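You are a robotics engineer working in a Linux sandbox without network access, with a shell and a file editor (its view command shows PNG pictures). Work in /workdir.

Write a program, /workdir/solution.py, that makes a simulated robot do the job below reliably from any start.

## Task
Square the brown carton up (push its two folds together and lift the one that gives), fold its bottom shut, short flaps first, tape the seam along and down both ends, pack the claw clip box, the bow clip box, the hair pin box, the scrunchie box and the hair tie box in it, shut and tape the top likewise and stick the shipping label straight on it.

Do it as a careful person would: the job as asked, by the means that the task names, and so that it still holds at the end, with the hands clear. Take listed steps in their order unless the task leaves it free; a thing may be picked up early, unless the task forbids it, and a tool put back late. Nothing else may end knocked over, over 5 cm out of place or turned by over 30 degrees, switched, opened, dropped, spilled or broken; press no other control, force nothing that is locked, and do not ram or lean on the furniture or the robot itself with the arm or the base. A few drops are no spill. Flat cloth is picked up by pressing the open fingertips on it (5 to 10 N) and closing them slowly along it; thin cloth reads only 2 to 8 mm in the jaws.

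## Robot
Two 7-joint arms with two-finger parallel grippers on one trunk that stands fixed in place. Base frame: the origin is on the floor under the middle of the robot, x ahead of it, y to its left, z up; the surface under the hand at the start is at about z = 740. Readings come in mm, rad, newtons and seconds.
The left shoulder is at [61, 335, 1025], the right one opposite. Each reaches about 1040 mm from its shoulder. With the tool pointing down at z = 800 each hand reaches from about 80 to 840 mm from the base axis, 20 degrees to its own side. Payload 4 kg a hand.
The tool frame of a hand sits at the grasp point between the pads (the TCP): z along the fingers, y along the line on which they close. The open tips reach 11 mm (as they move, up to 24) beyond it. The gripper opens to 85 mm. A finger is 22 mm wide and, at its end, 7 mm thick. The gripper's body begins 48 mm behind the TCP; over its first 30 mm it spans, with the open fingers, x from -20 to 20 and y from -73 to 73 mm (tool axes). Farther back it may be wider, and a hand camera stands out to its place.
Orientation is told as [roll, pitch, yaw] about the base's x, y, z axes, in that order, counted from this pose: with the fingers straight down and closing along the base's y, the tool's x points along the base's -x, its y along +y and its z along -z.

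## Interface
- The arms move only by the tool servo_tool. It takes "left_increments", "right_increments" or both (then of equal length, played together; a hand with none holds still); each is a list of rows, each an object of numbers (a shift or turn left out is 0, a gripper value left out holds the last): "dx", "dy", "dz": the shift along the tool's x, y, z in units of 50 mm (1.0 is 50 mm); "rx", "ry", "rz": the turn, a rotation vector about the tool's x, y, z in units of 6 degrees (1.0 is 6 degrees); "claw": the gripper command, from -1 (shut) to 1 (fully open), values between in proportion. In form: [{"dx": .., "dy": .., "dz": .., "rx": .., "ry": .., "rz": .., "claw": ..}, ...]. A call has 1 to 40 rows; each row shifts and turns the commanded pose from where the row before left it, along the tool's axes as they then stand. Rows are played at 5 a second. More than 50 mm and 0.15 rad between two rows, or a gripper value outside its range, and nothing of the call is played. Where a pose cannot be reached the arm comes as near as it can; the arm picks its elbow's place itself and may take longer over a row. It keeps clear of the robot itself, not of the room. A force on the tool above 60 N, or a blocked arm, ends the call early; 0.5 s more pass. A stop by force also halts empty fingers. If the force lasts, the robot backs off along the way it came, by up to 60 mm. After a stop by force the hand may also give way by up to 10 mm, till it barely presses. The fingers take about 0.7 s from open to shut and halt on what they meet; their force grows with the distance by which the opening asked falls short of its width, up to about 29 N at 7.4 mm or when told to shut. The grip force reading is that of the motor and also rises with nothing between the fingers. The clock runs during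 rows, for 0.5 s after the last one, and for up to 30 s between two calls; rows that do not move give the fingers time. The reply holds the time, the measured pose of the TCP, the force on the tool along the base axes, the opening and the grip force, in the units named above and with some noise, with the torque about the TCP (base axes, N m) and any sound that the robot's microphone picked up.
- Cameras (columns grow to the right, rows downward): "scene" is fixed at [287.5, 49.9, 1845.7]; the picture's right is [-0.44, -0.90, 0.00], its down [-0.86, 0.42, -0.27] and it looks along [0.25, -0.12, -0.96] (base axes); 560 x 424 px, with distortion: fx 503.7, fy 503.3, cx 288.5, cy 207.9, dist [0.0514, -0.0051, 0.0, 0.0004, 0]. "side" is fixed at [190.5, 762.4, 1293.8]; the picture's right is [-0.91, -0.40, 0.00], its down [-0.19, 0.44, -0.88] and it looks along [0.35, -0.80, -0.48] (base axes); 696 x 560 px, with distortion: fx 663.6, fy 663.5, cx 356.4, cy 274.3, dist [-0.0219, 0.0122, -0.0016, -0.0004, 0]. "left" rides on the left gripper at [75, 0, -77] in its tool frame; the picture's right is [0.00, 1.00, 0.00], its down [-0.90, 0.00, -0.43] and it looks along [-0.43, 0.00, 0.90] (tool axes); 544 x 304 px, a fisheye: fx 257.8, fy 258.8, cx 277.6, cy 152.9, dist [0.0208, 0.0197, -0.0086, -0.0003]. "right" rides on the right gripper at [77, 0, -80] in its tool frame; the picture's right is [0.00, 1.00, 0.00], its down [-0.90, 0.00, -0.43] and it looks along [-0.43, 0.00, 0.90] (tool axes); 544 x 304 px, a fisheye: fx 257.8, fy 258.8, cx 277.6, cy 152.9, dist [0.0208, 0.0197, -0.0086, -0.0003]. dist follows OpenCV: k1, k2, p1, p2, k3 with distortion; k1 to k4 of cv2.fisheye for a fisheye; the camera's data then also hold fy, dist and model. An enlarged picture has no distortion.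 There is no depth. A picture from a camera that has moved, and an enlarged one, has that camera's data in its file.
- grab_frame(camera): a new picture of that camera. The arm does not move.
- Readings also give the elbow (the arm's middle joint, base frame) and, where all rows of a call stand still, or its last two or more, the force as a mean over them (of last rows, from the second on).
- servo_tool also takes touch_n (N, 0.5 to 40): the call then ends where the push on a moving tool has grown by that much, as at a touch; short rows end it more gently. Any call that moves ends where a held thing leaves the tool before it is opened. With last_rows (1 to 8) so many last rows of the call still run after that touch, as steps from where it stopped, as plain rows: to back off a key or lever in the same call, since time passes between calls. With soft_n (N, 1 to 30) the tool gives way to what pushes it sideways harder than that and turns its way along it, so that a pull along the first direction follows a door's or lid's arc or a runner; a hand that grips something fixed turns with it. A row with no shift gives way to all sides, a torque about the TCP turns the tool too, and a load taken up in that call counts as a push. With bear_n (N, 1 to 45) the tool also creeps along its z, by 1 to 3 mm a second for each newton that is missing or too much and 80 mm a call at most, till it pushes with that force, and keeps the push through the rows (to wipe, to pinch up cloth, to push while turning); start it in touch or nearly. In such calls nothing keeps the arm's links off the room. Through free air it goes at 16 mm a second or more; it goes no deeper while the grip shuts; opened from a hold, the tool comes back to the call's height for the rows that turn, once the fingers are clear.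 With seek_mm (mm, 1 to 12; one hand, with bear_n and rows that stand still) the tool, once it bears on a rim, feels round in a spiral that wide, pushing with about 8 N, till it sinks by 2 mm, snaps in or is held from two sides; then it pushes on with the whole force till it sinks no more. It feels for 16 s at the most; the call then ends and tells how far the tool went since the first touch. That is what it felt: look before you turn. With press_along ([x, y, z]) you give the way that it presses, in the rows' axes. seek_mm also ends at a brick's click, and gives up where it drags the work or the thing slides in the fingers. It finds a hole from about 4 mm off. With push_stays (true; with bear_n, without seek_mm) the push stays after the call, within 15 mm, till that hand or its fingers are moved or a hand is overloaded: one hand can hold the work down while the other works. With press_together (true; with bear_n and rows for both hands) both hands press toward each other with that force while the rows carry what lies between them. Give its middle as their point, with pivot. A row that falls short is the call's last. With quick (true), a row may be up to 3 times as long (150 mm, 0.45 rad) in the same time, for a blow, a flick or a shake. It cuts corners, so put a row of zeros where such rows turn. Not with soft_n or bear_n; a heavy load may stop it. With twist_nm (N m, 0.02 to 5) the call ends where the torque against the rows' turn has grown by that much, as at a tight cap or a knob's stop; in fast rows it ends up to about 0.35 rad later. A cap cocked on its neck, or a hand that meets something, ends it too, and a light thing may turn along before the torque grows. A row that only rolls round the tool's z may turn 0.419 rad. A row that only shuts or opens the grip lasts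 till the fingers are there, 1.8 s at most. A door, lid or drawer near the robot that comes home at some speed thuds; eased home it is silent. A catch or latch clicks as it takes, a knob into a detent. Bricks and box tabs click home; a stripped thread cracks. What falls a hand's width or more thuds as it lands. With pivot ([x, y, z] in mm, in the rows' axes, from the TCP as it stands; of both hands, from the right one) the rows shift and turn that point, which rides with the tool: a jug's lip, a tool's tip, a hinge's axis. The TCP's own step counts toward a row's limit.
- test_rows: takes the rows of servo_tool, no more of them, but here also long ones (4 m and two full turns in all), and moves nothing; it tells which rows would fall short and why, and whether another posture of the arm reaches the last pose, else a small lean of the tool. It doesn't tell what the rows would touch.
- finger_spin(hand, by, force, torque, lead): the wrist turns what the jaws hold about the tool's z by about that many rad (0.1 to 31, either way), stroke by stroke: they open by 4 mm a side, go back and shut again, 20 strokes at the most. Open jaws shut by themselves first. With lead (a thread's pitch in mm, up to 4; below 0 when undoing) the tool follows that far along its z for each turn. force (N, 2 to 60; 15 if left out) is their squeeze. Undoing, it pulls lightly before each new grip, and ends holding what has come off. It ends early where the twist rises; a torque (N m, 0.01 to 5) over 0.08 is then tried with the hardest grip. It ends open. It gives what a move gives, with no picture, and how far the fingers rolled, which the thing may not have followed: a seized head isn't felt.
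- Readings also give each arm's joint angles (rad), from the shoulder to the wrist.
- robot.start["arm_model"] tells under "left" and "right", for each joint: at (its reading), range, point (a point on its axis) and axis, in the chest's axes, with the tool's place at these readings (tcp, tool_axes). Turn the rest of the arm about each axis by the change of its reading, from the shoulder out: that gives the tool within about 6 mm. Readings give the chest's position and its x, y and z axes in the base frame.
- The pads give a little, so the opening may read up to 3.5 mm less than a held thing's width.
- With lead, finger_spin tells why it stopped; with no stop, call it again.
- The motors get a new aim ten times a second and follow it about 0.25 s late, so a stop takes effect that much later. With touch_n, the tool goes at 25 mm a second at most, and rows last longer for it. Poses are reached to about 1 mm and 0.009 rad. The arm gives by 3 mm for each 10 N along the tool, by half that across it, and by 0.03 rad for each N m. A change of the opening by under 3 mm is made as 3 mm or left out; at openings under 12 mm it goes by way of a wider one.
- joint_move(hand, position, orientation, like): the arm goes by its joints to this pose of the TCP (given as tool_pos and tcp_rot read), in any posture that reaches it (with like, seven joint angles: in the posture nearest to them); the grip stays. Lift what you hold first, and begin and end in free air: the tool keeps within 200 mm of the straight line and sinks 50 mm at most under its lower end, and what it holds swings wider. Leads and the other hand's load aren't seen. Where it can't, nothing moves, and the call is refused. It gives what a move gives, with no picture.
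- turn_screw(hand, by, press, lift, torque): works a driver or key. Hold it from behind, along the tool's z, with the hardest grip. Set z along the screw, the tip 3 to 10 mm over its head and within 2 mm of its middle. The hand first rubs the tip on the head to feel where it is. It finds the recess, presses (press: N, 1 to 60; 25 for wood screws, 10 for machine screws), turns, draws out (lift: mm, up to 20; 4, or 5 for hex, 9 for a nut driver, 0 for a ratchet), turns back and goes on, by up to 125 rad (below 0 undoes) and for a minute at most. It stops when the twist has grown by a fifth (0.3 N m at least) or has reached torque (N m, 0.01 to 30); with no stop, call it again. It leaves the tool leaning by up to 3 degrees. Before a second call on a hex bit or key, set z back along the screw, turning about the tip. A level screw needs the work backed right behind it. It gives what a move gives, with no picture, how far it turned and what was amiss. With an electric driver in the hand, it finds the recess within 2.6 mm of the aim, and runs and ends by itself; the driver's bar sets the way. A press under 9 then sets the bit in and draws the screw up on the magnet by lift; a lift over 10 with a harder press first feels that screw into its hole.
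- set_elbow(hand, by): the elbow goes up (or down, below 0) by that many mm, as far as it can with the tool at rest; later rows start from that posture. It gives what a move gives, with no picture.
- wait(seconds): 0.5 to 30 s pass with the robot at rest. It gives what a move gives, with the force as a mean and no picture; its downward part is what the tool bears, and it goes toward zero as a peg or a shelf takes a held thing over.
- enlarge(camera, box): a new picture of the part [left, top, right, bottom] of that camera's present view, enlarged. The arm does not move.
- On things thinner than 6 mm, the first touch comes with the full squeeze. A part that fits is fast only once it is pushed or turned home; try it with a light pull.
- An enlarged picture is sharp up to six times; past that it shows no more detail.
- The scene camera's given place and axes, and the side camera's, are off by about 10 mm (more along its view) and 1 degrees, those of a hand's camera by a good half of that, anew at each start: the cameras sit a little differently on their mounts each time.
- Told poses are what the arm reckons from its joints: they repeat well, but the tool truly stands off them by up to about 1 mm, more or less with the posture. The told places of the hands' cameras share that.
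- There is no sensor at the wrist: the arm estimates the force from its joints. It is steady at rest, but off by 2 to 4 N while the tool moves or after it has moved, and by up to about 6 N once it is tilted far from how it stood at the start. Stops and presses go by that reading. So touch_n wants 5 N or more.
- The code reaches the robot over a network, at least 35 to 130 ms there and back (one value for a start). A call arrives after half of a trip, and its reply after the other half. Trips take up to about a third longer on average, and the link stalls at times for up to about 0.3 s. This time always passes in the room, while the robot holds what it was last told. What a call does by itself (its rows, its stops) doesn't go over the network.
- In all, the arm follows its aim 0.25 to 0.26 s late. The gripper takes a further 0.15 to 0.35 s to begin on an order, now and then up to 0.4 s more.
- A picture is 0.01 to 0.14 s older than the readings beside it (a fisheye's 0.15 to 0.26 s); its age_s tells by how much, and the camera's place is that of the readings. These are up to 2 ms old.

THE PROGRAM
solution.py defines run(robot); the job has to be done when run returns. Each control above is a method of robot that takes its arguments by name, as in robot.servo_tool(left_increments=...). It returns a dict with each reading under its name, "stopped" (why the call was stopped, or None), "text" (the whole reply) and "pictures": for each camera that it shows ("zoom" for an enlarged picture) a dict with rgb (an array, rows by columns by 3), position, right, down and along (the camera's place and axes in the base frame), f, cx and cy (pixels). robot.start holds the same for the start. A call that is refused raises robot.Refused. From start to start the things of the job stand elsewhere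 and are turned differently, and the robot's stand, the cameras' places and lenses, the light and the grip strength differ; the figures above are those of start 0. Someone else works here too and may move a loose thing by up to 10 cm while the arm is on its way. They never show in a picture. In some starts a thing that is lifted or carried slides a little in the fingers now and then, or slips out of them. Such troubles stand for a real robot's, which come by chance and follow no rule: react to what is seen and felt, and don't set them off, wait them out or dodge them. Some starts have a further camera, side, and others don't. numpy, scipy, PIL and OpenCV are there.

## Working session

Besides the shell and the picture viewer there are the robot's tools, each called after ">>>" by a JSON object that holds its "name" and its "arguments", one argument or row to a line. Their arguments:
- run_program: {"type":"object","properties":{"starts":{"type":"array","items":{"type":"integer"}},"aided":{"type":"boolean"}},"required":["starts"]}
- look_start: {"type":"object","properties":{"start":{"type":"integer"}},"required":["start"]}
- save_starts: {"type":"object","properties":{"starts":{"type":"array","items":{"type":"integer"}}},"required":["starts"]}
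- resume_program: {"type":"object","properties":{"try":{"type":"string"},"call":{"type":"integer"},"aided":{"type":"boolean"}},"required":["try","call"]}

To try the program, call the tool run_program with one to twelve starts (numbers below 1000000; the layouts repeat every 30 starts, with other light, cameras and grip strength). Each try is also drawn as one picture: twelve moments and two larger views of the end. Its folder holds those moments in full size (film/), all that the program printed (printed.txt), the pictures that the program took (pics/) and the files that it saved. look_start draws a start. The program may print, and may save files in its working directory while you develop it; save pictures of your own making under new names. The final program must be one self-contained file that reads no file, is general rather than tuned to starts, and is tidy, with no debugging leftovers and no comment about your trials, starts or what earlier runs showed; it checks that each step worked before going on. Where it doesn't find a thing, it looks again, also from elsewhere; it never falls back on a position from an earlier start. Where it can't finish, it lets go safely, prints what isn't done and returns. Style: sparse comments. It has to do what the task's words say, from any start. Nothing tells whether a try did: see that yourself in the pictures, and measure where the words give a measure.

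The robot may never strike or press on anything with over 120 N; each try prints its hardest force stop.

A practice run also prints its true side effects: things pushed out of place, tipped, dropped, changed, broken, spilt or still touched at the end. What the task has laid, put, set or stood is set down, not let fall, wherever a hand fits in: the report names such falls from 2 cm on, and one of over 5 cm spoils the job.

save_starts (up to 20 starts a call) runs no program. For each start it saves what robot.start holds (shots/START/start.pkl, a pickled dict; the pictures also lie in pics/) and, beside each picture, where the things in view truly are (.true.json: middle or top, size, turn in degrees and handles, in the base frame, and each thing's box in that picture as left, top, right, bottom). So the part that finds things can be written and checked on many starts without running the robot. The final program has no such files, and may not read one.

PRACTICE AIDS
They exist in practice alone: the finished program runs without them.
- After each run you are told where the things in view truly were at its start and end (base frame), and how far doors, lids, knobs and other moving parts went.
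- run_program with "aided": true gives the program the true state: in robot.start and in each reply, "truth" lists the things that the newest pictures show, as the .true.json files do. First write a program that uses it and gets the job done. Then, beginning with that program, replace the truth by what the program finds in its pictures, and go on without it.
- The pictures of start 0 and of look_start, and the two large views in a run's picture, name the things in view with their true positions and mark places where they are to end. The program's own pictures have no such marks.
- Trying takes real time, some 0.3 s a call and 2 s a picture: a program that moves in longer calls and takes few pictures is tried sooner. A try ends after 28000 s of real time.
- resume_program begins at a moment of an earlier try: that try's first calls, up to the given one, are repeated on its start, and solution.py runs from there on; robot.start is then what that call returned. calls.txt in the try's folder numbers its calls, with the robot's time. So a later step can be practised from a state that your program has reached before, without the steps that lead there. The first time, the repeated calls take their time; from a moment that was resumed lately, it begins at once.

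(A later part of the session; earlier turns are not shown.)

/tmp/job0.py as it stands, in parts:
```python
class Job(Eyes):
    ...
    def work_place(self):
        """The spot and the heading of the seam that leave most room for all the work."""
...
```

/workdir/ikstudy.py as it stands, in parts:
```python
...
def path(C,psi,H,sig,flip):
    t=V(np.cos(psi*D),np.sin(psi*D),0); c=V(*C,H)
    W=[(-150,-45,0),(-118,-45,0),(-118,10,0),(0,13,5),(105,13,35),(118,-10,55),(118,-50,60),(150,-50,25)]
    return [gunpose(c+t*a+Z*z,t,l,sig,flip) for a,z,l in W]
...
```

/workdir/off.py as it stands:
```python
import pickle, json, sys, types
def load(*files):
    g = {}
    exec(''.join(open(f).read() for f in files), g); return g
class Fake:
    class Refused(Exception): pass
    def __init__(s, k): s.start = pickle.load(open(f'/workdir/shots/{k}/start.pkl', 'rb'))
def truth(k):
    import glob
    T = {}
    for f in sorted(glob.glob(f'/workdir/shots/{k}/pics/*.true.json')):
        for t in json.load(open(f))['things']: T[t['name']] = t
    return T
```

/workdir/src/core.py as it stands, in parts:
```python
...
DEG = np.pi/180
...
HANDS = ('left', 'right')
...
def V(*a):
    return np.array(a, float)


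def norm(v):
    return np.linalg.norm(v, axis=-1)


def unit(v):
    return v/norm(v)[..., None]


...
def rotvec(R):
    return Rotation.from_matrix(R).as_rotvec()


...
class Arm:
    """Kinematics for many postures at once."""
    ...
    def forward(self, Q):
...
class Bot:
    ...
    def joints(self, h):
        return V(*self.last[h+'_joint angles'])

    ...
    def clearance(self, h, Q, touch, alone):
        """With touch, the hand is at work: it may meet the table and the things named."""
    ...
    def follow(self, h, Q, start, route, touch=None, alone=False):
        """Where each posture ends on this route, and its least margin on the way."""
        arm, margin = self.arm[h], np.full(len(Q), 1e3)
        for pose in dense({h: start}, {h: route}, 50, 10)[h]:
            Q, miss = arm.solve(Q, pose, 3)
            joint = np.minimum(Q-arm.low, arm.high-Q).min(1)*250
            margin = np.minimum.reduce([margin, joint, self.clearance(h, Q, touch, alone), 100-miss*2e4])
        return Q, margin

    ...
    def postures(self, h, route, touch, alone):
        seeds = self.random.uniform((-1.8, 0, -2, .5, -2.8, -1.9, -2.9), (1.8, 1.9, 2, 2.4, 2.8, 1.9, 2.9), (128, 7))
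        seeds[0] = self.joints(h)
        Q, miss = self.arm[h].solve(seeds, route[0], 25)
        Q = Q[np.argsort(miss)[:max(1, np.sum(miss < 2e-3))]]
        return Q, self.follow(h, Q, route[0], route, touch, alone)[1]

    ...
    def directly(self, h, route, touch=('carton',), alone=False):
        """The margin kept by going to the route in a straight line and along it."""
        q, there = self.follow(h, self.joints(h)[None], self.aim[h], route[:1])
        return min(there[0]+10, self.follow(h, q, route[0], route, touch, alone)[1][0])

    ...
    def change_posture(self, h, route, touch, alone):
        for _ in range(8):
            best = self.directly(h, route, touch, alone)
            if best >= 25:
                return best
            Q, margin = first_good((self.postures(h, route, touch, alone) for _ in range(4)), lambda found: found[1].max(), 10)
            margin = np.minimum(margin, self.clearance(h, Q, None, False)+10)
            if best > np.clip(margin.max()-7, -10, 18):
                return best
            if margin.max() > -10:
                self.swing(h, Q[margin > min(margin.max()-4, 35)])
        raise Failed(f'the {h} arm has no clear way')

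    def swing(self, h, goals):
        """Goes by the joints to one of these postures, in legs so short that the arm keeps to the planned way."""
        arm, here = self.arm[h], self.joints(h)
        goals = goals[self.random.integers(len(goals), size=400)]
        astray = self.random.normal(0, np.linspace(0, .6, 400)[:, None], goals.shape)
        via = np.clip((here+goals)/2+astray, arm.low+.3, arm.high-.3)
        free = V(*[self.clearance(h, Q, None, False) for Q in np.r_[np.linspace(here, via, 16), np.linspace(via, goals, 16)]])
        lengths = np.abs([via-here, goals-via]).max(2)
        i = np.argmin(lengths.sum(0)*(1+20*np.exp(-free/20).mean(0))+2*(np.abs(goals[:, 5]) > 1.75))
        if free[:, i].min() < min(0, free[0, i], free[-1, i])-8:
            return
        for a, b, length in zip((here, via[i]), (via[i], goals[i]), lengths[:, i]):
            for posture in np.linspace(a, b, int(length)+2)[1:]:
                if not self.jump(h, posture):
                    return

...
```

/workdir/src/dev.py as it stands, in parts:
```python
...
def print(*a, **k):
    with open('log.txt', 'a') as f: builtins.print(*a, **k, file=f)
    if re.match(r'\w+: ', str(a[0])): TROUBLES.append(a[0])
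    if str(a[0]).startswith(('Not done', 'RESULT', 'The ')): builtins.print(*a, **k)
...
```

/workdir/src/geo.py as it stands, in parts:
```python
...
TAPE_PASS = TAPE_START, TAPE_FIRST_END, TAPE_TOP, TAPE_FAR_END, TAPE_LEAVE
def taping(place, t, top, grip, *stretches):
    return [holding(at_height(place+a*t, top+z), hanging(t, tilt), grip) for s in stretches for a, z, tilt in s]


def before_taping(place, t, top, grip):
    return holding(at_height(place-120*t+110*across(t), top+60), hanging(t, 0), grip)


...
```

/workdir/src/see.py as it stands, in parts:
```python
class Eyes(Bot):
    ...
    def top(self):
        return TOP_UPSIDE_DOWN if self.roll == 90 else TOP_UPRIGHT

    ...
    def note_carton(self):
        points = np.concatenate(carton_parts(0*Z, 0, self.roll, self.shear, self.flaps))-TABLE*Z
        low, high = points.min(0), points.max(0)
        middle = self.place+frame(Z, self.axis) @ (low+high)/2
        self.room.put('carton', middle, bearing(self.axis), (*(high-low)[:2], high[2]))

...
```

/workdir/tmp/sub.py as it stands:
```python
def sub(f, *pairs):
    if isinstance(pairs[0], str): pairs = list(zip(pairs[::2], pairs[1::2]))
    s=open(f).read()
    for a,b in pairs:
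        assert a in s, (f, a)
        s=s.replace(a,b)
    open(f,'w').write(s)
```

```bash
cd /workdir && cat sim.py; cat src/see_sim.py; cat src/explain.py
```

```text
"""Kinematic dry run of the job on the 30 layouts: python3 sim.py [layouts]"""
import sys, os; os.environ['OMP_NUM_THREADS'] = '1'
from off import *
import numpy as np, io, contextlib, traceback
A = pickle.load(open('/workdir/tmp/layouts.pkl', 'rb'))
def go(k):
    S = None
    if isinstance(k, str):
        import glob
        r, n = k.split(':'); d = glob.glob(f'/workdir/runs/{r}*')[0]; S = pickle.loads(pickle.load(open(d+'/states.pkl', 'rb'))[int(n)][1]); k = int(d.split('start')[1]) % 30
    open('/tmp/job%d.py' % k, 'w').write(open('src/job.py').read().replace('span() < flat-4', 'True'))
    G = load('src/core.py', 'src/geo.py', 'src/vision.py', 'src/shapes.py', 'src/see.py', 'src/see_sim.py', '/tmp/job%d.py' % k, 'src/explain.py'); globals().update(G)
    G.update(TRUTH=A[k], LAYOUT=A[k]['edges'], REAL=False, SAG=int(os.environ.get('SAG', 0)))
    OUT = []; log = []; where = ['']
    class Sim(Fake):
        def __init__(s):
            super().__init__(k); s.arm = {h: Arm(s.start, h) for h in HANDS}; s.q = {h: V(*s.start[h+'_joint angles']) for h in HANDS}
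            b = Bot(s); s.cmd = dict(b.aim); s.gaps = dict(left=85, right=85); s.n = 0; s.jumps = 0
        def reply(s, text=''):
            s.n += 1; r = dict(text=text+'\nheard: rip snap', stopped=None, pictures=dict(left=0, right=0))
            for h in HANDS:
                p, R = s.cmd[h]; r.update({h+'_tool_pos': p, h+'_tcp_rot': Rotation.from_matrix(R @ DOWN.T).as_euler('xyz'), h+'_joint angles': s.q[h], h+'_finger_gap': s.gaps[h], h+'_wrist_force': Z*0})
            return r
        def servo_tool(s, **a):
            for h in HANDS:
                for row in a.get(h+'_increments', ()):
                    p, R = s.cmd[h]; d = V(row['dx'], row['dy'], row['dz'])*50; w = V(row['rx'], row['ry'], row['rz'])*6*DEG
                    assert norm(d) < 50 and norm(w) < .15
                    s.cmd[h] = p+R @ d, R @ Rotation.from_rotvec(w).as_matrix(); Q, miss = s.arm[h].solve(s.q[h][None], s.cmd[h], 3); s.q[h] = Q[0]
                    if 'claw' in row: s.gaps[h] = (row['claw']+1)*42.5+3 if row['claw'] > -1 else 22
                    if miss[0] > .006:
                        if not any(l[0] == 'MISS' and l[1] == where[0].split('/')[-1] for l in log): log.append(('MISS', where[0].split('/')[-1], h[0], '%.3f' % miss[0], [f.line[:50] for f in traceback.extract_stack() if f.name == 'run_tape'], [f.lineno for f in traceback.extract_stack() if f.name == 'run_tape'], s.q[h].round(1), (s.cmd[h][0]-J.place).round()))
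                        continue
                    B, r = s.arm[h].balls(Q); m = min((J.room.distance(B[0, :5])-r[:5]).min(), (J.room.distance(B[0, 5:7], ('carton',))-r[5:7]).min())
                    o = HANDS[h == 'left']; B2, r2 = s.arm[o].balls(s.q[o][None]); dd = norm(B[0][:, None]-B2[0])-r[:, None]-r2; dd[7:, 7:] += 25
                    if dd.min() < -12 and 'park270' not in where[0].split('/')[-1]:
                        old = [l for l in log if l[0] == 'ARMS' and l[1] == where[0].split('/')[-1]]
                        if not old or old[0][2] > dd.min():
                            for l in old: log.remove(l)
                            log.append(('ARMS', where[0].split('/')[-1], int(dd.min()), h[0], *np.unravel_index(dd.argmin(), dd.shape), [f.name for f in traceback.extract_stack()][-7:-4], s.cmd['left'][0].astype(int), s.cmd['right'][0].astype(int)))
                    if m < -3 and not any(l[0] == 'HIT' and l[1] == where[0].split('/')[-1] for l in log): log.append(('HIT', where[0].split('/')[-1], h[0], int(m)))
            return s.reply()
        def joint_move(s, hand, position, orientation, like):
            s.q[hand] = V(*like); s.cmd[hand] = V(*position), Rotation.from_euler('xyz', orientation).as_matrix() @ DOWN; s.jumps += 1; return s.reply()
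        def set_elbow(s, hand, by):
            arm = s.arm[hand]; q = s.q[hand][None]
            for _ in range(25):
                c = [arm.solve(q+d*V(0, 0, .05, 0, 0, 0, 0), s.cmd[hand], 3) for d in (1, -1)]
                c = [x[0] for x in c if x[1][0] < 1e-3]+[q]; q = max(c, key=lambda Q: arm.balls(Q)[0][0, 1, 2])
            s.q[hand] = q[0]; return s.reply()
        def wait(s, seconds): return s.reply()
        def grab_frame(s, camera): return s.reply()
    st = Bot.stage
    def stage(self, h, *a, **kw):
        where[0] = '/'.join(f.name for f in traceback.extract_stack()[:-1] if f.name not in ('attempt', 'work', 'go', '<module>', 'worker', 'mapstar', 'stage', 'stage_both', '<listcomp>') and f.filename == '<string>')+str(self.roll)
        why = lambda: explain(self, h, a[0], a[2] if len(a) > 2 else ('carton',), kw.get('alone', len(a) > 3 and a[3]))
        w = where[0]
        try: m = st(self, h, *a, **kw)
        except Failed:
            if sum(f.name == 'stage' for f in traceback.extract_stack()) > 1: raise
            log.append(('/'.join(w.split('/')[-2:]), h[0], 'X', why())); Q, m = self.postures(h, a[0], ('carton',), True)
            self.jump(h, Q[m.argmax()]); return 0
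        if m < int(os.environ.get('LIM', 8)): log.append((w.split('/')[-1], h[0], int(m), why()))
        return m
    Bot.stage = stage
    def attempt(self, step, *args, times=1): return step(*args)
    Job.attempt = attempt
    s = Sim(); J = Job(s); end = 'ok'
    steps = J.steps()[:int(os.environ.get('LAST', 99))]
    if S:
        J.__dict__.update(S['job']); J.room.__dict__.update(S['room']); steps = J.steps()[int(n):int(n)+int(os.environ.get('N', 1))]; J.random = np.random.default_rng(int(os.environ.get('SEED', 0)))
        for h in HANDS: J.arm[h].__dict__.update(S['arm'][h]); s.arm[h].__dict__.update(S['arm'][h]); s.q[h] = J.joints(h); s.cmd[h] = J.aim[h]
    if os.environ.get('HOOK'): G.update(J=J, S=s, OUT=OUT); exec(open(os.environ['HOOK']).read(), G); steps = steps if S else J.steps()
    try: [step[1](*step[2:]) for step in steps]
    except Failed as e: end = 'FAIL %s' % e
    if OUT: return "%d %s %s %s" % (k, end, " ".join(OUT), " ".join(":".join(map(str, l)) for l in log))
    return '%2d %s calls %d jumps %d spot %s %s' % (k, end, s.n, s.jumps, str(J.work_place()[0][:2])+' %.0f' % bearing(J.work_place()[1]), ' '.join(':'.join(map(str, l)) for l in log))
if __name__ == '__main__':
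    from multiprocessing import Pool
    with Pool(2) as p:
        for r in p.imap(go, [a if ':' in a else int(a) for a in sys.argv[1:]] or range(30)): print(r, flush=True)

def fit_gun(views, pose, *a): return pose, 1
def fit_box(views, name, pose, *a): return pose, 1
def fit_label(views, pose, *a): return pose, 1
def fit_carton(views, *a): return a, 1
def stands_out(*a): return V(1, 1)
def wood_tint(v): return 0
def fit_mount(v): c = TRUTH['brown carton']; return np.r_[(V(*c['centre'])+75*heading(c['yaw']))[:2], c['yaw'], np.zeros(6)], 1
def largest(v, z, name): return 0, V(*TRUTH['brown carton' if name == 'card' else name]['centre'])
def table_corners(v): return V(LAYOUT[0], LAYOUT[1], 0), 0
def find_leaflet(v): l = TRUTH['carton leaflet']; R = turn(Z, l['yaw']); return (at_height(l['centre'], TABLE)-96*R[:, 1], R), 1
def find_tray(v): t = TRUTH['white order tray']; return at_height(t['centre'], 0), t['yaw']
def search_label(v): l = TRUTH['shipping label']; yield (V(*l['centre']), turn(Z, l['yaw']+90)), 1
def search_gun(v): g = TRUTH['blue tape gun']; G = turn(Z, g['yaw']); yield (at_height(g['handles'][0], GUN_AXIS)+G @ V(235, -30, 0), G), 1
def search_box(v, name, f): b = TRUTH[name]; yield (V(*b['centre']), turn(Z, b['yaw'])), 1
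def search_carton(v, place, axis, rolls, shear, flaps): yield (place, axis, rolls[0], shear, flaps), 1
class NoView:
    def settle(s, *a): pass
    def within(s, *a): return s
class Eyes(Eyes):
    asked = ()
    def view(self, h): v = NoView(); v.pose = self.pose(h); return v
    def is_packed(self, name):
        self.see_carton('right'); self.asked += (name,); return self.asked.count(name) > 1

def explain(b, h, route, touch=('carton',), alone=False):
    Q, m = b.postures(h, route, touch, alone); q = Q[m.argmax()][None]; arm = b.arm[h]; worst = (1e9,)
    P = dense({h: route[0]}, {h: route}, 50, 10)[h]
    for k, pose in enumerate(P):
        q, miss = arm.solve(q, pose, 3); j = np.minimum(q-arm.low, arm.high-q)[0]*250; B, r = arm.balls(q); B = B[0]
        c = [(j.min(), 'j%d' % (j.argmin()+1)), (100-miss[0]*2e4, 'miss')]
        for n in list(b.room.boxes)+['table', 'wall']:
            rm = Room(); rm.boxes = {n: b.room.boxes[n]} if n in b.room.boxes else {}; rm.wall = b.room.wall if n == 'wall' else -1e4
            d = rm.distance(B, () if n == 'table' else ('table',))-r; d[7] = 1e3; d[8:] += 15
            if n == 'table' or n.split()[0] in touch: d[8:] = 1e3
            if n.split()[0] in touch: d[5:] = 1e3
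            c.append((d.min(), '%s/ball%d' % (n, d.argmin())))
        if len(b.reserved): c.append((min((norm(B[:7]-x[:3])-x[3]-r[:7]).min() for x in b.reserved), 'space/ball%d' % np.min([norm(B[:7]-x[:3])-x[3]-r[:7] for x in b.reserved], 0).argmin()))
        c.append((b.clearance(h, q, touch, alone)[0]+.1, 'self'))
        w = min(c)
        if w[0] < worst[0]-.1 and worst[0] > -15: worst = (w[0], w[1], '%d/%d' % (k, len(P)))
    return '[%.0f %s @%s]' % worst
```

```bash
cd /workdir && cat > tmp/jm.py <<'E'
import sys,re,glob,pickle; sys.path.insert(0,'/workdir')
from off import *
import numpy as np
G=load('src/core.py'); globals().update(G)
st=pickle.load(open(glob.glob('shots/*/start.pkl')[0],'rb'))
arm={h[0]:Arm(st,h) for h in HANDS}
def arr(s): return [np.array(list(map(float,x.split()))) for x in re.findall(r'\[([^\]]*)\]',s)]
rows=[]
for f in sorted(glob.glob('runs/070_*/log.txt')):
    last={}; gun=False
    for l in open(f):
        if l.startswith('take_gun'): gun=True
        if l.startswith('put_gun'): gun=False
        if 'REFUSED joint_move' in l:
            h=l.split()[2][0]; A=arr(l); rows.append(('REF',f[-10:-8],h,gun,A[3],A[1],l.split()[3:6]))
        elif l.strip().startswith('jm'):
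            h=l.split()[1]; A=arr(l)
            if h in last: rows.append(('ok',f[-10:-8],h,gun,last[h],A[1],''))
            last={h:A[1]}
        elif 'OTHER' not in l: last={}
for k,s,h,gun,a,b,why in rows:
    if not (gun and h=='l') and k=='ok': continue
    Q=np.linspace(a,b,11); p,R,P,_=arm[h].forward(Q); u=unit(p[-1]-p[0]); d=p-p[0]; off=norm(d-np.outer(d@u,u)).max()
    tz=np.arcsin(R[:,2,2])/DEG; up=R[:,2,:]; tilt=np.arccos(np.clip(up@up[0],-1,1))/DEG
    print(k,s,h,int(gun),'dq %.1f off %3d sink %3d tz %4d %4d rot %3d tilt %3d q6 %.1f %.1f z %d'%(np.abs(a-b).max(),off,min(p[0,2],p[-1,2])-p[:,2].min(),tz[0],tz[-1],norm(rotvec(R[0].T@R[-1]))/DEG,tilt.max(),a[5],b[5],p[-1,2]))
E
python3 tmp/jm.py | sort | awk '{k=$1$4; c[k]++; if (c[k]<=32) print}'
```

```text
REF 89 l 1 dq 0.5 off  17 sink   0 tz   -7   -1 rot  50 tilt  50 q6 0.2 -0.3 z 1459
REF 89 l 1 dq 0.6 off  17 sink   0 tz   -7  -16 rot  51 tilt  50 q6 0.2 -0.4 z 1320
REF 89 l 1 dq 0.6 off  19 sink   0 tz   -7  -13 rot  41 tilt  41 q6 0.2 -0.3 z 1336
REF 89 l 1 dq 0.6 off  20 sink   0 tz   -7   11 rot  37 tilt  36 q6 0.2 -0.4 z 1551
REF 89 l 1 dq 0.6 off  21 sink   0 tz   -7   -2 rot  51 tilt  51 q6 0.2 -0.4 z 1487
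REF 89 l 1 dq 0.6 off  27 sink   0 tz   -7   -8 rot  77 tilt  75 q6 0.2 -0.4 z 1412
REF 89 l 1 dq 0.7 off  12 sink   0 tz   -7   -6 rot  63 tilt  61 q6 0.2 -0.5 z 1455
REF 89 l 1 dq 0.8 off  48 sink   0 tz   -7   21 rot  72 tilt  70 q6 0.2 -0.5 z 1725
REF 89 l 1 dq 0.9 off  84 sink   0 tz    0   11 rot  88 tilt  83 q6 -0.1 -0.8 z 1582
REF 90 l 1 dq 0.5 off  12 sink   0 tz  -13  -18 rot  46 tilt  44 q6 -0.0 -0.3 z 1250
REF 90 l 1 dq 0.6 off  15 sink   0 tz  -13  -16 rot  38 tilt  37 q6 -0.0 -0.4 z 1261
REF 90 l 1 dq 0.9 off  29 sink   0 tz  -19  -33 rot  52 tilt  52 q6 -0.3 -0.7 z 1177
REF 91 l 1 dq 0.6 off  10 sink   0 tz   -9    6 rot  78 tilt  78 q6 -0.2 -0.8 z 1452
REF 91 l 1 dq 0.6 off  54 sink   0 tz  -24   21 rot  68 tilt  58 q6 0.1 -0.5 z 1576
REF 91 l 1 dq 0.7 off  30 sink   0 tz   -9    0 rot  67 tilt  67 q6 -0.2 -0.8 z 1382
REF 91 l 1 dq 0.8 off  10 sink   0 tz  -24    2 rot  79 tilt  77 q6 0.1 -0.6 z 1406
REF 91 l 1 dq 0.8 off  19 sink   0 tz  -24    2 rot  78 tilt  77 q6 0.1 -0.6 z 1406
REF 91 l 1 dq 0.8 off  26 sink   0 tz  -24    4 rot  80 tilt  80 q6 0.1 -0.7 z 1423
REF 91 l 1 dq 0.9 off  92 sink   0 tz  -76   -8 rot  70 tilt  69 q6 0.7 -0.2 z 1292
REF 93 l 1 dq 0.6 off  19 sink   0 tz  -17    0 rot  59 tilt  59 q6 0.1 -0.5 z 1408
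REF 93 l 1 dq 0.6 off  19 sink   0 tz  -17   -4 rot  44 tilt  43 q6 0.1 -0.5 z 1348
REF 93 l 1 dq 0.6 off  25 sink   0 tz  -17   11 rot  64 tilt  64 q6 0.1 -0.5 z 1525
REF 93 l 1 dq 0.7 off  15 sink   0 tz  -17   -3 rot  52 tilt  49 q6 0.1 -0.6 z 1358
REF 93 l 1 dq 0.7 off  29 sink   0 tz  -17   -7 rot  47 tilt  46 q6 0.1 -0.5 z 1333
REF 93 l 1 dq 0.7 off  32 sink   0 tz  -30    5 rot  71 tilt  66 q6 -0.0 -0.7 z 1380
REF 93 l 1 dq 0.7 off  34 sink   0 tz  -17   -6 rot  48 tilt  47 q6 0.1 -0.6 z 1342
REF 93 l 1 dq 0.7 off  34 sink   0 tz  -17   -6 rot  48 tilt  47 q6 0.1 -0.6 z 1342
REF 93 l 1 dq 0.7 off  35 sink   0 tz  -17   -3 rot  50 tilt  50 q6 0.1 -0.6 z 1361
REF 93 l 1 dq 0.7 off  48 sink   0 tz  -24   11 rot  59 tilt  50 q6 0.0 -0.6 z 1484
REF 93 l 1 dq 0.7 off  62 sink   0 tz  -24   18 rot  75 tilt  73 q6 0.0 -0.6 z 1581
REF 93 l 1 dq 0.8 off  41 sink   0 tz  -30   -3 rot  77 tilt  67 q6 -0.0 -0.8 z 1315
REF 93 l 1 dq 0.8 off  47 sink   0 tz  -24   -7 rot  62 tilt  47 q6 0.0 -0.6 z 1260
ok 89 l 1 dq 0.5 off   3 sink   0 tz   29   18 rot  17 tilt  17 q6 -0.2 -0.3 z 1630
ok 89 l 1 dq 0.6 off  17 sink   0 tz    0   25 rot  61 tilt  58 q6 -0.1 -0.0 z 1678
ok 89 l 1 dq 0.7 off  35 sink   0 tz  -44  -24 rot  21 tilt  20 q6 1.3 1.6 z 1540
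ok 89 l 1 dq 0.8 off   6 sink   0 tz   25   29 rot  25 tilt  25 q6 -0.0 -0.2 z 1697
ok 89 l 1 dq 0.8 off  16 sink   0 tz    9  -16 rot  47 tilt  47 q6 1.1 1.0 z 1341
ok 89 l 1 dq 0.8 off  28 sink   0 tz  -24  -34 rot  86 tilt  62 q6 1.6 1.7 z 1371
ok 89 l 1 dq 0.8 off  36 sink   0 tz  -34  -39 rot  94 tilt  50 q6 1.7 1.7 z 1227
ok 89 l 1 dq 0.8 off 106 sink   0 tz   18  -35 rot  68 tilt  54 q6 -0.3 -0.5 z 1162
ok 89 l 1 dq 0.9 off   9 sink   0 tz  -16  -41 rot  62 tilt  54 q6 1.0 0.9 z 1140
ok 89 l 1 dq 0.9 off  13 sink   0 tz  -41  -69 rot  63 tilt  40 q6 0.9 0.8 z 955
ok 90 l 1 dq 0.3 off   7 sink   0 tz  -13  -21 rot  18 tilt  14 q6 -0.0 -0.2 z 1194
ok 90 l 1 dq 0.4 off   7 sink   0 tz  -22  -37 rot  29 tilt  28 q6 -0.5 -0.8 z 1158
ok 90 l 1 dq 0.4 off  11 sink   0 tz  -21  -22 rot  39 tilt  37 q6 -0.2 -0.5 z 1231
ok 90 l 1 dq 0.5 off   9 sink   0 tz  -34  -13 rot  51 tilt  50 q6 0.3 -0.0 z 1304
ok 90 l 1 dq 0.8 off  53 sink   0 tz   -4   19 rot  69 tilt  62 q6 -0.1 -0.9 z 1543
ok 90 l 1 dq 0.8 off  84 sink   0 tz   19  -34 rot  77 tilt  70 q6 -0.9 -1.7 z 1240
ok 91 l 1 dq 0.1 off   0 sink   0 tz  -41  -41 rot   0 tilt   0 q6 -1.5 -1.6 z 1152
ok 91 l 1 dq 0.1 off   0 sink   0 tz  -41  -42 rot   0 tilt   0 q6 -1.6 -1.7 z 1142
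ok 91 l 1 dq 0.4 off   9 sink   0 tz  -24  -10 rot  17 tilt  17 q6 0.1 -0.2 z 1279
ok 91 l 1 dq 0.5 off   7 sink   0 tz  -10    0 rot  50 tilt  50 q6 -0.2 -0.7 z 1361
ok 91 l 1 dq 0.5 off  25 sink   0 tz   10    3 rot  60 tilt  59 q6 -0.5 -1.0 z 1385
ok 91 l 1 dq 0.6 off  30 sink   0 tz  -29   10 rot  51 tilt  47 q6 0.1 -0.5 z 1425
ok 91 l 1 dq 0.6 off  32 sink   0 tz    3  -41 rot  56 tilt  56 q6 -1.0 -1.5 z 1133
ok 91 l 1 dq 0.7 off  38 sink   0 tz    0  -33 rot  70 tilt  69 q6 -0.7 -1.4 z 1251
ok 91 l 1 dq 0.7 off  66 sink   0 tz   -8   41 rot  85 tilt  84 q6 0.1 -0.5 z 1791
ok 93 l 1 dq 0.1 off   0 sink   0 tz  -37  -42 rot   8 tilt   6 q6 -1.4 -1.4 z 1105
ok 93 l 1 dq 0.1 off   0 sink   0 tz  -42  -37 rot   8 tilt   6 q6 -1.4 -1.4 z 1147
ok 93 l 1 dq 0.5 off  12 sink   0 tz   12   -7 rot  45 tilt  45 q6 -0.4 -0.8 z 1346
ok 93 l 1 dq 0.5 off  16 sink   0 tz   -7  -39 rot  42 tilt  41 q6 -0.8 -1.3 z 1195
ok 93 l 1 dq 0.5 off  29 sink   0 tz  -24   12 rot  61 tilt  61 q6 0.0 -0.4 z 1504
ok 93 l 1 dq 0.7 off  38 sink   0 tz  -29   -7 rot  48 tilt  35 q6 -0.0 -0.7 z 1244
ok 93 l 1 dq 0.9 off  41 sink   0 tz   -7  -37 rot  62 tilt  60 q6 -0.7 -1.4 z 1147
```

```bash
cd /workdir && python3 tmp/jm.py | awk '$4==1 {k=$1" "($(NF-3)>0.25?"pos":$(NF-3)<-0.25?"neg":"zero")" "($(NF-2)>0.25?"pos":$(NF-2)<-0.25?"neg":"zero"); c[k]++} END {for (k in c) print k, c[k]}' | sort; python3 tmp/jm.py | awk '$4==0' | head; grep -h -c 'OTHER' runs/070_*/log.txt | tr '\n' ' '; grep -h OTHER runs/070_*/log.txt | cut -c1-150 | head -20
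```

```text
REF neg neg 1
REF neg pos 4
REF neg zero 2
REF pos zero 4
REF zero neg 40
REF zero pos 1
REF zero zero 1
ok neg neg 22
ok neg zero 1
ok pos pos 6
ok pos zero 2
ok zero neg 14
ok zero pos 1
ok zero zero 7
0 4 3 2 2 2 0 1 0 0     OTHER POSTURE left [ 1.4 -0.6 -0.4  1.7 -0.8 -1.6  2. ] [-0.1 -0.9 -0.2  1.7 -1.4 -0.3  1.3]
    OTHER POSTURE right [-0.1 -0.  -0.4  1.3  0.8 -0.1  0.7] [ 0.2 -0.  -0.2  1.3  0.8 -0.1  0.7]
    OTHER POSTURE left [ 0.9 -0.2  0.7  1.8 -0.6 -0.1 -0.8] [ 1.  -0.2  0.7  1.8 -0.8 -0.1 -0.5]
    OTHER POSTURE left [ 0.7 -0.4  0.4  1.6 -0.4 -0.  -1.8] [ 0.8 -0.4  0.4  1.6 -1.4 -0.  -0.8]
    OTHER POSTURE right [ 1.6 -0.   1.2  1.3  1.1  0.2 -2.5] [ 1.9 -0.   1.4  1.3  1.1  0.2 -2.5]
    OTHER POSTURE right [ 0.3  0.   0.3  1.3  2.3 -1.7 -0.4] [ 0.   0.   0.   1.3  2.3 -1.7 -0.5]
    OTHER POSTURE left [-1.5  0.7 -0.7  1.9 -1.9  1.   1.8] [-1.7  1.4 -1.8  1.9 -0.7 -0.   1.2]
    OTHER POSTURE left [-0.1  0.2 -0.5  1.2 -0.4  0.3 -1.4] [-0.2  0.3 -0.7  0.8 -0.8 -0.5 -1.4]
    OTHER POSTURE left [-1.8  0.2 -1.3  1.9 -2.   0.6  1.2] [-1.4  1.2 -2.3  1.9 -1.1 -0.8  1.1]
    OTHER POSTURE right [ 0.4 -0.   0.2  2.2  0.   0.9 -0.4] [-0.4  0.  -0.5  2.2  0.   0.9 -0.4]
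    OTHER POSTURE right [ 1.2 -0.   1.   2.2  0.   0.9 -0.3] [-0.4  0.  -0.6  2.2  0.   0.9 -0.3]
    OTHER POSTURE right [ 0.8 -0.5 -0.6  1.1  2.   0.6 -2. ] [-0.  -0.7 -0.2  1.1  1.5 -0.1 -2.5]
    OTHER POSTURE left [-0.8  0.2 -1.   1.9 -2.   1.2  0.8] [-0.6  1.2 -2.2  1.9 -1.  -0.2  0.7]
    OTHER POSTURE left [-0.   0.6 -0.6  0.8 -1.7 -0.2 -0.4] [-0.2  0.8 -1.2  0.8 -1.3 -0.5 -0.4]
```

```bash
cd /workdir && cat exp/h3.py; cat exp/h4.py; cat > exp/h5.py <<'E'
def steps():
    def prep(roll):
        J.spot, J.seam = J.work_place(); J.place, J.axis, J.roll, J.seen_roll, J.shear, J.flaps = J.spot, -J.seam, roll, roll, 89, V(90, 90, 50, 50); J.note_carton()
    def probe():
        where = J.place, -J.axis, J.top()
        route = [before_taping(*where, J.in_hand)]+taping(*where, J.in_hand, *TAPE_PASS)
        R = [J.postures('left', route, ('carton', 'gun'), True) for _ in range(2)]; Q = np.concatenate([r[0] for r in R]); m = np.concatenate([r[1] for r in R])
        OUT.append('| q6 %.1f q5 %.1f q7 %.1f direct %d pos %d neg %d' % (J.joints('left')[5], J.joints('left')[4], J.joints('left')[6], J.directly('left', route, ('carton', 'gun'), True), m[Q[:, 5] > 0].max(initial=-99), m[Q[:, 5] < 0].max(initial=-99)))
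    return [(0, J.survey), (0, prep, 90), (0, J.see_carton), (0, J.take_gun), (0, probe), (0, J.put_gun_back), (0, prep, 270), (0, J.see_carton), (0, J.take_gun), (0, probe)]
J.steps = steps
E
time HOOK=exp/h5.py LIM=-50 python3 sim.py | cut -c1-200
```

```text
J.place, J.axis, J.shear = V(410,-4,740), heading(-91), 33.
J.note_carton()
_e = Bot.ease
def e2(self, h, route, *a, **k):
    m = _e(self, h, route, *a, **k)
    if h == 'left' and k.get('alone') is False:
        print(route[-1][0].round(), route[-1][1][:,2].round(2), 'm %.0f' % m, explain(self, h, route, ('carton',), False))
    return m
Bot.ease = e2
J.set_creases()
_m = Job.make_room
def m2(self):
    a = '%s%.0f' % (self.place[:2].astype(int), bearing(self.axis))
    try: return _m(self)
    finally: OUT.append('%s>%s%.0f' % (a, self.place[:2].astype(int), bearing(self.axis)))
Job.make_room = m2
Job.steps = (lambda f: lambda self: f(self)[:2])(Job.steps)
0 ok | q6 0.7 q5 0.0 q7 -0.3 direct -32328 pos 62 neg 62 | q6 0.7 q5 -0.2 q7 -0.1 direct -43184 pos 57 neg 62 
1 ok | q6 -1.0 q5 -2.3 q7 1.8 direct -34351 pos 25 neg 25 | q6 -0.8 q5 -2.6 q7 2.2 direct -7465 pos 25 neg 25 
2 ok | q6 -0.7 q5 -2.6 q7 2.1 direct -34065 pos 23 neg 22 | q6 -0.6 q5 -2.8 q7 2.3 direct -8197 pos 23 neg 22 
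3 ok | q6 0.6 q5 0.2 q7 -0.7 direct -28781 pos 37 neg 37 | q6 0.6 q5 0.0 q7 -0.5 direct -11201 pos 37 neg 37 
4 ok | q6 0.7 q5 0.4 q7 -0.7 direct -29343 pos 47 neg 47 | q6 0.7 q5 0.3 q7 -0.6 direct -33566 pos 47 neg 47 
5 ok | q6 0.6 q5 0.0 q7 -0.2 direct -2856 pos 75 neg 79 | q6 0.6 q5 -0.1 q7 0.0 direct -26140 pos 59 neg 59 
6 ok | q6 0.7 q5 -0.6 q7 0.2 direct -90 pos 57 neg 57 | q6 0.7 q5 0.4 q7 -0.9 direct -35 pos 56 neg 57 
7 ok | q6 0.6 q5 0.0 q7 -0.1 direct -4091 pos 54 neg 99 | q6 0.6 q5 -0.1 q7 0.1 direct -26906 pos 65 neg 67 
8 ok | q6 0.6 q5 -0.1 q7 -0.0 direct -27604 pos 35 neg 97 | q6 0.8 q5 -0.8 q7 0.7 direct -807 pos 54 neg 53 
9 ok | q6 0.7 q5 0.1 q7 -0.2 direct -3802 pos 67 neg 67 | q6 0.7 q5 0.0 q7 -0.2 direct -28552 pos 67 neg 67 
10 ok | q6 0.6 q5 -0.1 q7 -0.2 direct -30849 pos 53 neg 53 | q6 1.4 q5 -1.1 q7 0.9 direct -1281 pos 53 neg 53 
11 ok | q6 0.7 q5 -0.2 q7 0.1 direct -6414 pos 37 neg 99 | q6 0.7 q5 -0.4 q7 0.3 direct -20484 pos 68 neg 68 
12 ok | q6 0.6 q5 0.0 q7 -0.4 direct -22809 pos 67 neg 67 | q6 0.6 q5 -0.2 q7 -0.2 direct -3153 pos 67 neg 67 
13 ok | q6 0.6 q5 -0.1 q7 0.1 direct -578 pos 61 neg 61 | q6 0.6 q5 -0.1 q7 0.2 direct -27533 pos 58 neg 61 
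14 ok | q6 0.6 q5 -0.1 q7 -0.0 direct -4062 pos 60 neg 99 | q6 0.6 q5 -0.2 q7 0.2 direct -26467 pos 60 neg 60 
15 ok | q6 -0.8 q5 -2.5 q7 1.8 direct 17 pos 38 neg 38 | q6 -0.8 q5 -2.6 q7 1.9 direct -5606 pos 38 neg 38 
16 ok | q6 0.6 q5 -0.2 q7 0.1 direct -4159 pos 59 neg 84 | q6 0.7 q5 -0.6 q7 0.5 direct -82 pos 59 neg 59 
17 ok | q6 0.6 q5 -0.1 q7 -0.3 direct -34240 pos 45 neg 45 | q6 0.7 q5 -0.5 q7 0.1 direct -89 pos 45 neg 45 
18 ok | q6 0.7 q5 -0.5 q7 0.4 direct -67 pos 63 neg 99 | q6 0.8 q5 -0.7 q7 0.5 direct -87 pos 71 neg 71 
19 ok | q6 0.7 q5 0.0 q7 -0.3 direct -26903 pos 63 neg 63 | q6 0.7 q5 -0.2 q7 -0.2 direct -29369 pos 63 neg 63 
20 ok | q6 0.7 q5 0.3 q7 -0.6 direct -25695 pos 83 neg 83 | q6 0.7 q5 0.2 q7 -0.5 direct -26796 pos 55 neg 55 
21 ok | q6 0.7 q5 0.1 q7 -0.3 direct -14773 pos 47 neg 47 | q6 -0.8 q5 -2.5 q7 2.3 direct -25620 pos 47 neg 47 
22 ok | q6 0.7 q5 0.4 q7 -0.8 direct -31876 pos 43 neg 43 | q6 0.7 q5 0.3 q7 -0.7 direct -36498 pos 43 neg 43 
23 ok | q6 0.7 q5 0.3 q7 -0.6 direct -29013 pos 41 neg 41 | q6 0.6 q5 0.2 q7 -0.5 direct -12096 pos 41 neg 41 
24 ok | q6 0.6 q5 -0.4 q7 0.4 direct -3863 pos 54 neg 99 | q6 0.8 q5 -0.7 q7 0.7 direct -139 pos 57 neg 57 
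25 ok | q6 0.7 q5 0.1 q7 -0.5 direct -5627 pos 57 neg 57 | q6 0.7 q5 -0.1 q7 -0.3 direct -3218 pos 57 neg 57 
26 ok | q6 0.7 q5 0.4 q7 -0.7 direct -28196 pos 57 neg 57 | q6 0.7 q5 0.3 q7 -0.7 direct -27438 pos 57 neg 57 
27 ok | q6 0.7 q5 0.4 q7 -1.0 direct -25690 pos 50 neg 49 | q6 0.7 q5 0.4 q7 -1.0 direct -14491 pos 50 neg 49 
28 ok | q6 0.7 q5 0.1 q7 -0.2 direct -1022 pos 69 neg 69 | q6 0.7 q5 0.2 q7 -0.3 direct -443 pos 54 neg 54 
29 ok | q6 0.6 q5 -0.2 q7 -0.1 direct -28378 pos 72 neg 72 | q6 0.7 q5 -0.4 q7 0.1 direct -66 pos 66 neg 72 
real	1m52.121s
user	3m30.983s
sys	0m3.818s
```

```bash
cd /workdir && cp -r src /tmp/src_ctx12a && cat > tmp/e.py <<'E'
from sub import sub
sub('src/core.py', """        i = np.argmin(lengths.sum(0)*(1+20*np.exp(-free/20).mean(0))+2*(np.abs(goals[:, 5]) > 1.75))
""", """        flips_load = (np.minimum(via[:, 5]*here[5], goals[:, 5]*here[5]) < .4*abs(here[5]))*(len(arm.load) > 0)
        i = np.argmin(lengths.sum(0)*(1+20*np.exp(-free/20).mean(0))+2*(np.abs(goals[:, 5]) > 1.75)+6*flips_load)
""")
sub('sim.py', """            s.q[hand] = V(*like);""", """            if len(J.arm[hand].load) and like[5]*s.q[hand][5] < 0: log.append(('FLIP', where[0].split('/')[-1], '%.1f' % s.q[hand][5], '%.1f' % like[5]))
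            s.q[hand] = V(*like);""")
E
python3 tmp/e.py && cat > exp/h5.py <<'E'
def steps():
    def prep(roll):
        J.spot, J.seam = J.work_place(); J.place, J.axis, J.roll, J.seen_roll, J.shear, J.flaps = J.spot, -J.seam, roll, roll, 89, V(90, 90, 50, 50); J.note_carton()
    return [(0, J.survey), (0, prep, 90), (0, J.tape_seam), (0, prep, 270), (0, J.tape_seam)]
J.steps = steps
E
time HOOK=exp/h5.py python3 sim.py | cut -c1-300
```

```text
 0 ok calls 148 jumps 31 spot [490. -70.] 48 
 1 ok calls 139 jumps 19 spot [ 470. -110.] 60 
 2 ok calls 146 jumps 26 spot [470. -90.] 60 
 3 ok calls 154 jumps 33 spot [ 480. -110.] 56 
 4 ok calls 149 jumps 29 spot [ 490. -110.] 56 MISS:hold_seam270:l:0.027:['']:[1612]:[ 0.8  0.2  0.1  1.9  3.1 -0.1 -0.1]:[ 37.  59. 353.] MISS:put_gun_back270:l:0.010:[]:[]:[ 1.5  0.3  0.8  1.9  3.1 -0.2 -0.1]:[ 14.  27. 356.]
 5 ok calls 152 jumps 31 spot [490. -20.] 48 
 6 ok calls 154 jumps 31 spot [480. -50.] 48 
 7 ok calls 156 jumps 36 spot [500.   0.] 44 
 8 ok calls 144 jumps 23 spot [490.  10.] 40 FLIP:run_tape90:0.2:-0.7
 9 ok calls 160 jumps 35 spot [490. -50.] 48 
10 ok calls 157 jumps 34 spot [490. -60.] 52 
11 ok calls 154 jumps 31 spot [520.  10.] 44 
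12 ok calls 149 jumps 31 spot [ 510. -120.] 56 
13 ok calls 154 jumps 31 spot [480. -40.] 48 
14 ok calls 162 jumps 38 spot [500. -30.] 44 
15 ok calls 144 jumps 27 spot [ 480. -120.] 60 
16 ok calls 144 jumps 25 spot [490. -10.] 48 FLIP:run_tape90:0.3:-0.0
17 ok calls 145 jumps 24 spot [480. -40.] 52 FLIP:run_tape90:0.2:-0.3
18 ok calls 154 jumps 32 spot [500. -30.] 44 
19 ok calls 156 jumps 35 spot [500. -90.] 52 
20 ok calls 153 jumps 32 spot [520. -90.] 52 
21 ok calls 152 jumps 32 spot [490. -40.] 56 
22 ok calls 155 jumps 32 spot [480. -90.] 52 
23 ok calls 148 jumps 29 spot [ 480. -130.] 60 
24 ok calls 170 jumps 41 spot [490.  20.] 44 
25 ok calls 144 jumps 28 spot [ 480. -160.] 60 hold_seam90:r:6:[10 space/ball3 @3/7]
26 ok calls 155 jumps 33 spot [ 500. -120.] 56 
27 ok calls 149 jumps 31 spot [ 470. -160.] 60 hold_seam90:r:7:[8 space/ball0 @2/7]
28 ok calls 161 jumps 38 spot [490.   0.] 52 
29 ok calls 145 jumps 26 spot [500. -70.] 48 FLIP:run_tape90:0.2:-0.3
real	3m42.865s
user	7m8.009s
sys	0m6.168s
```

```bash
cd /workdir && cat > tmp/e.py <<'E'
from sub import sub
sub('src/core.py', """            joint = np.minimum(Q-arm.low, arm.high-Q).min(1)*250
            margin = np.minimum.reduce([margin, joint, self.clearance(h, Q, touch, alone), 100-miss*2e4])
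""", """            joint, bent_wrist = np.minimum(Q-arm.low, arm.high-Q).min(1)*250, 12+70*np.abs(Q[:, 5])
            margin = np.minimum.reduce([margin, joint, bent_wrist, self.clearance(h, Q, touch, alone), 100-miss*2e4])
""", "min(margin.max()-4, 35)", "min(margin.max()-4, 32)")
E
python3 tmp/e.py; time HOOK=exp/h5.py python3 sim.py 4 8 16 17 29 19 26 1 2 15| cut -c1-300
```

```text
 4 ok calls 138 jumps 21 spot [ 490. -110.] 56 
 8 ok calls 149 jumps 27 spot [490.  10.] 40 
16 ok calls 149 jumps 30 spot [490. -10.] 48 FLIP:run_tape90:0.2:-0.3
17 ok calls 151 jumps 29 spot [480. -40.] 52 
29 ok calls 145 jumps 26 spot [500. -70.] 48 
19 ok calls 151 jumps 33 spot [500. -90.] 52 
26 ok calls 158 jumps 36 spot [ 500. -120.] 56 
 1 ok calls 139 jumps 20 spot [ 470. -110.] 60 
 2 ok calls 147 jumps 27 spot [470. -90.] 60 
15 ok calls 155 jumps 35 spot [ 480. -120.] 60 FLIP:run_tape270:-0.5:0.0
real	1m10.266s
user	2m15.065s
sys	0m2.297s
```

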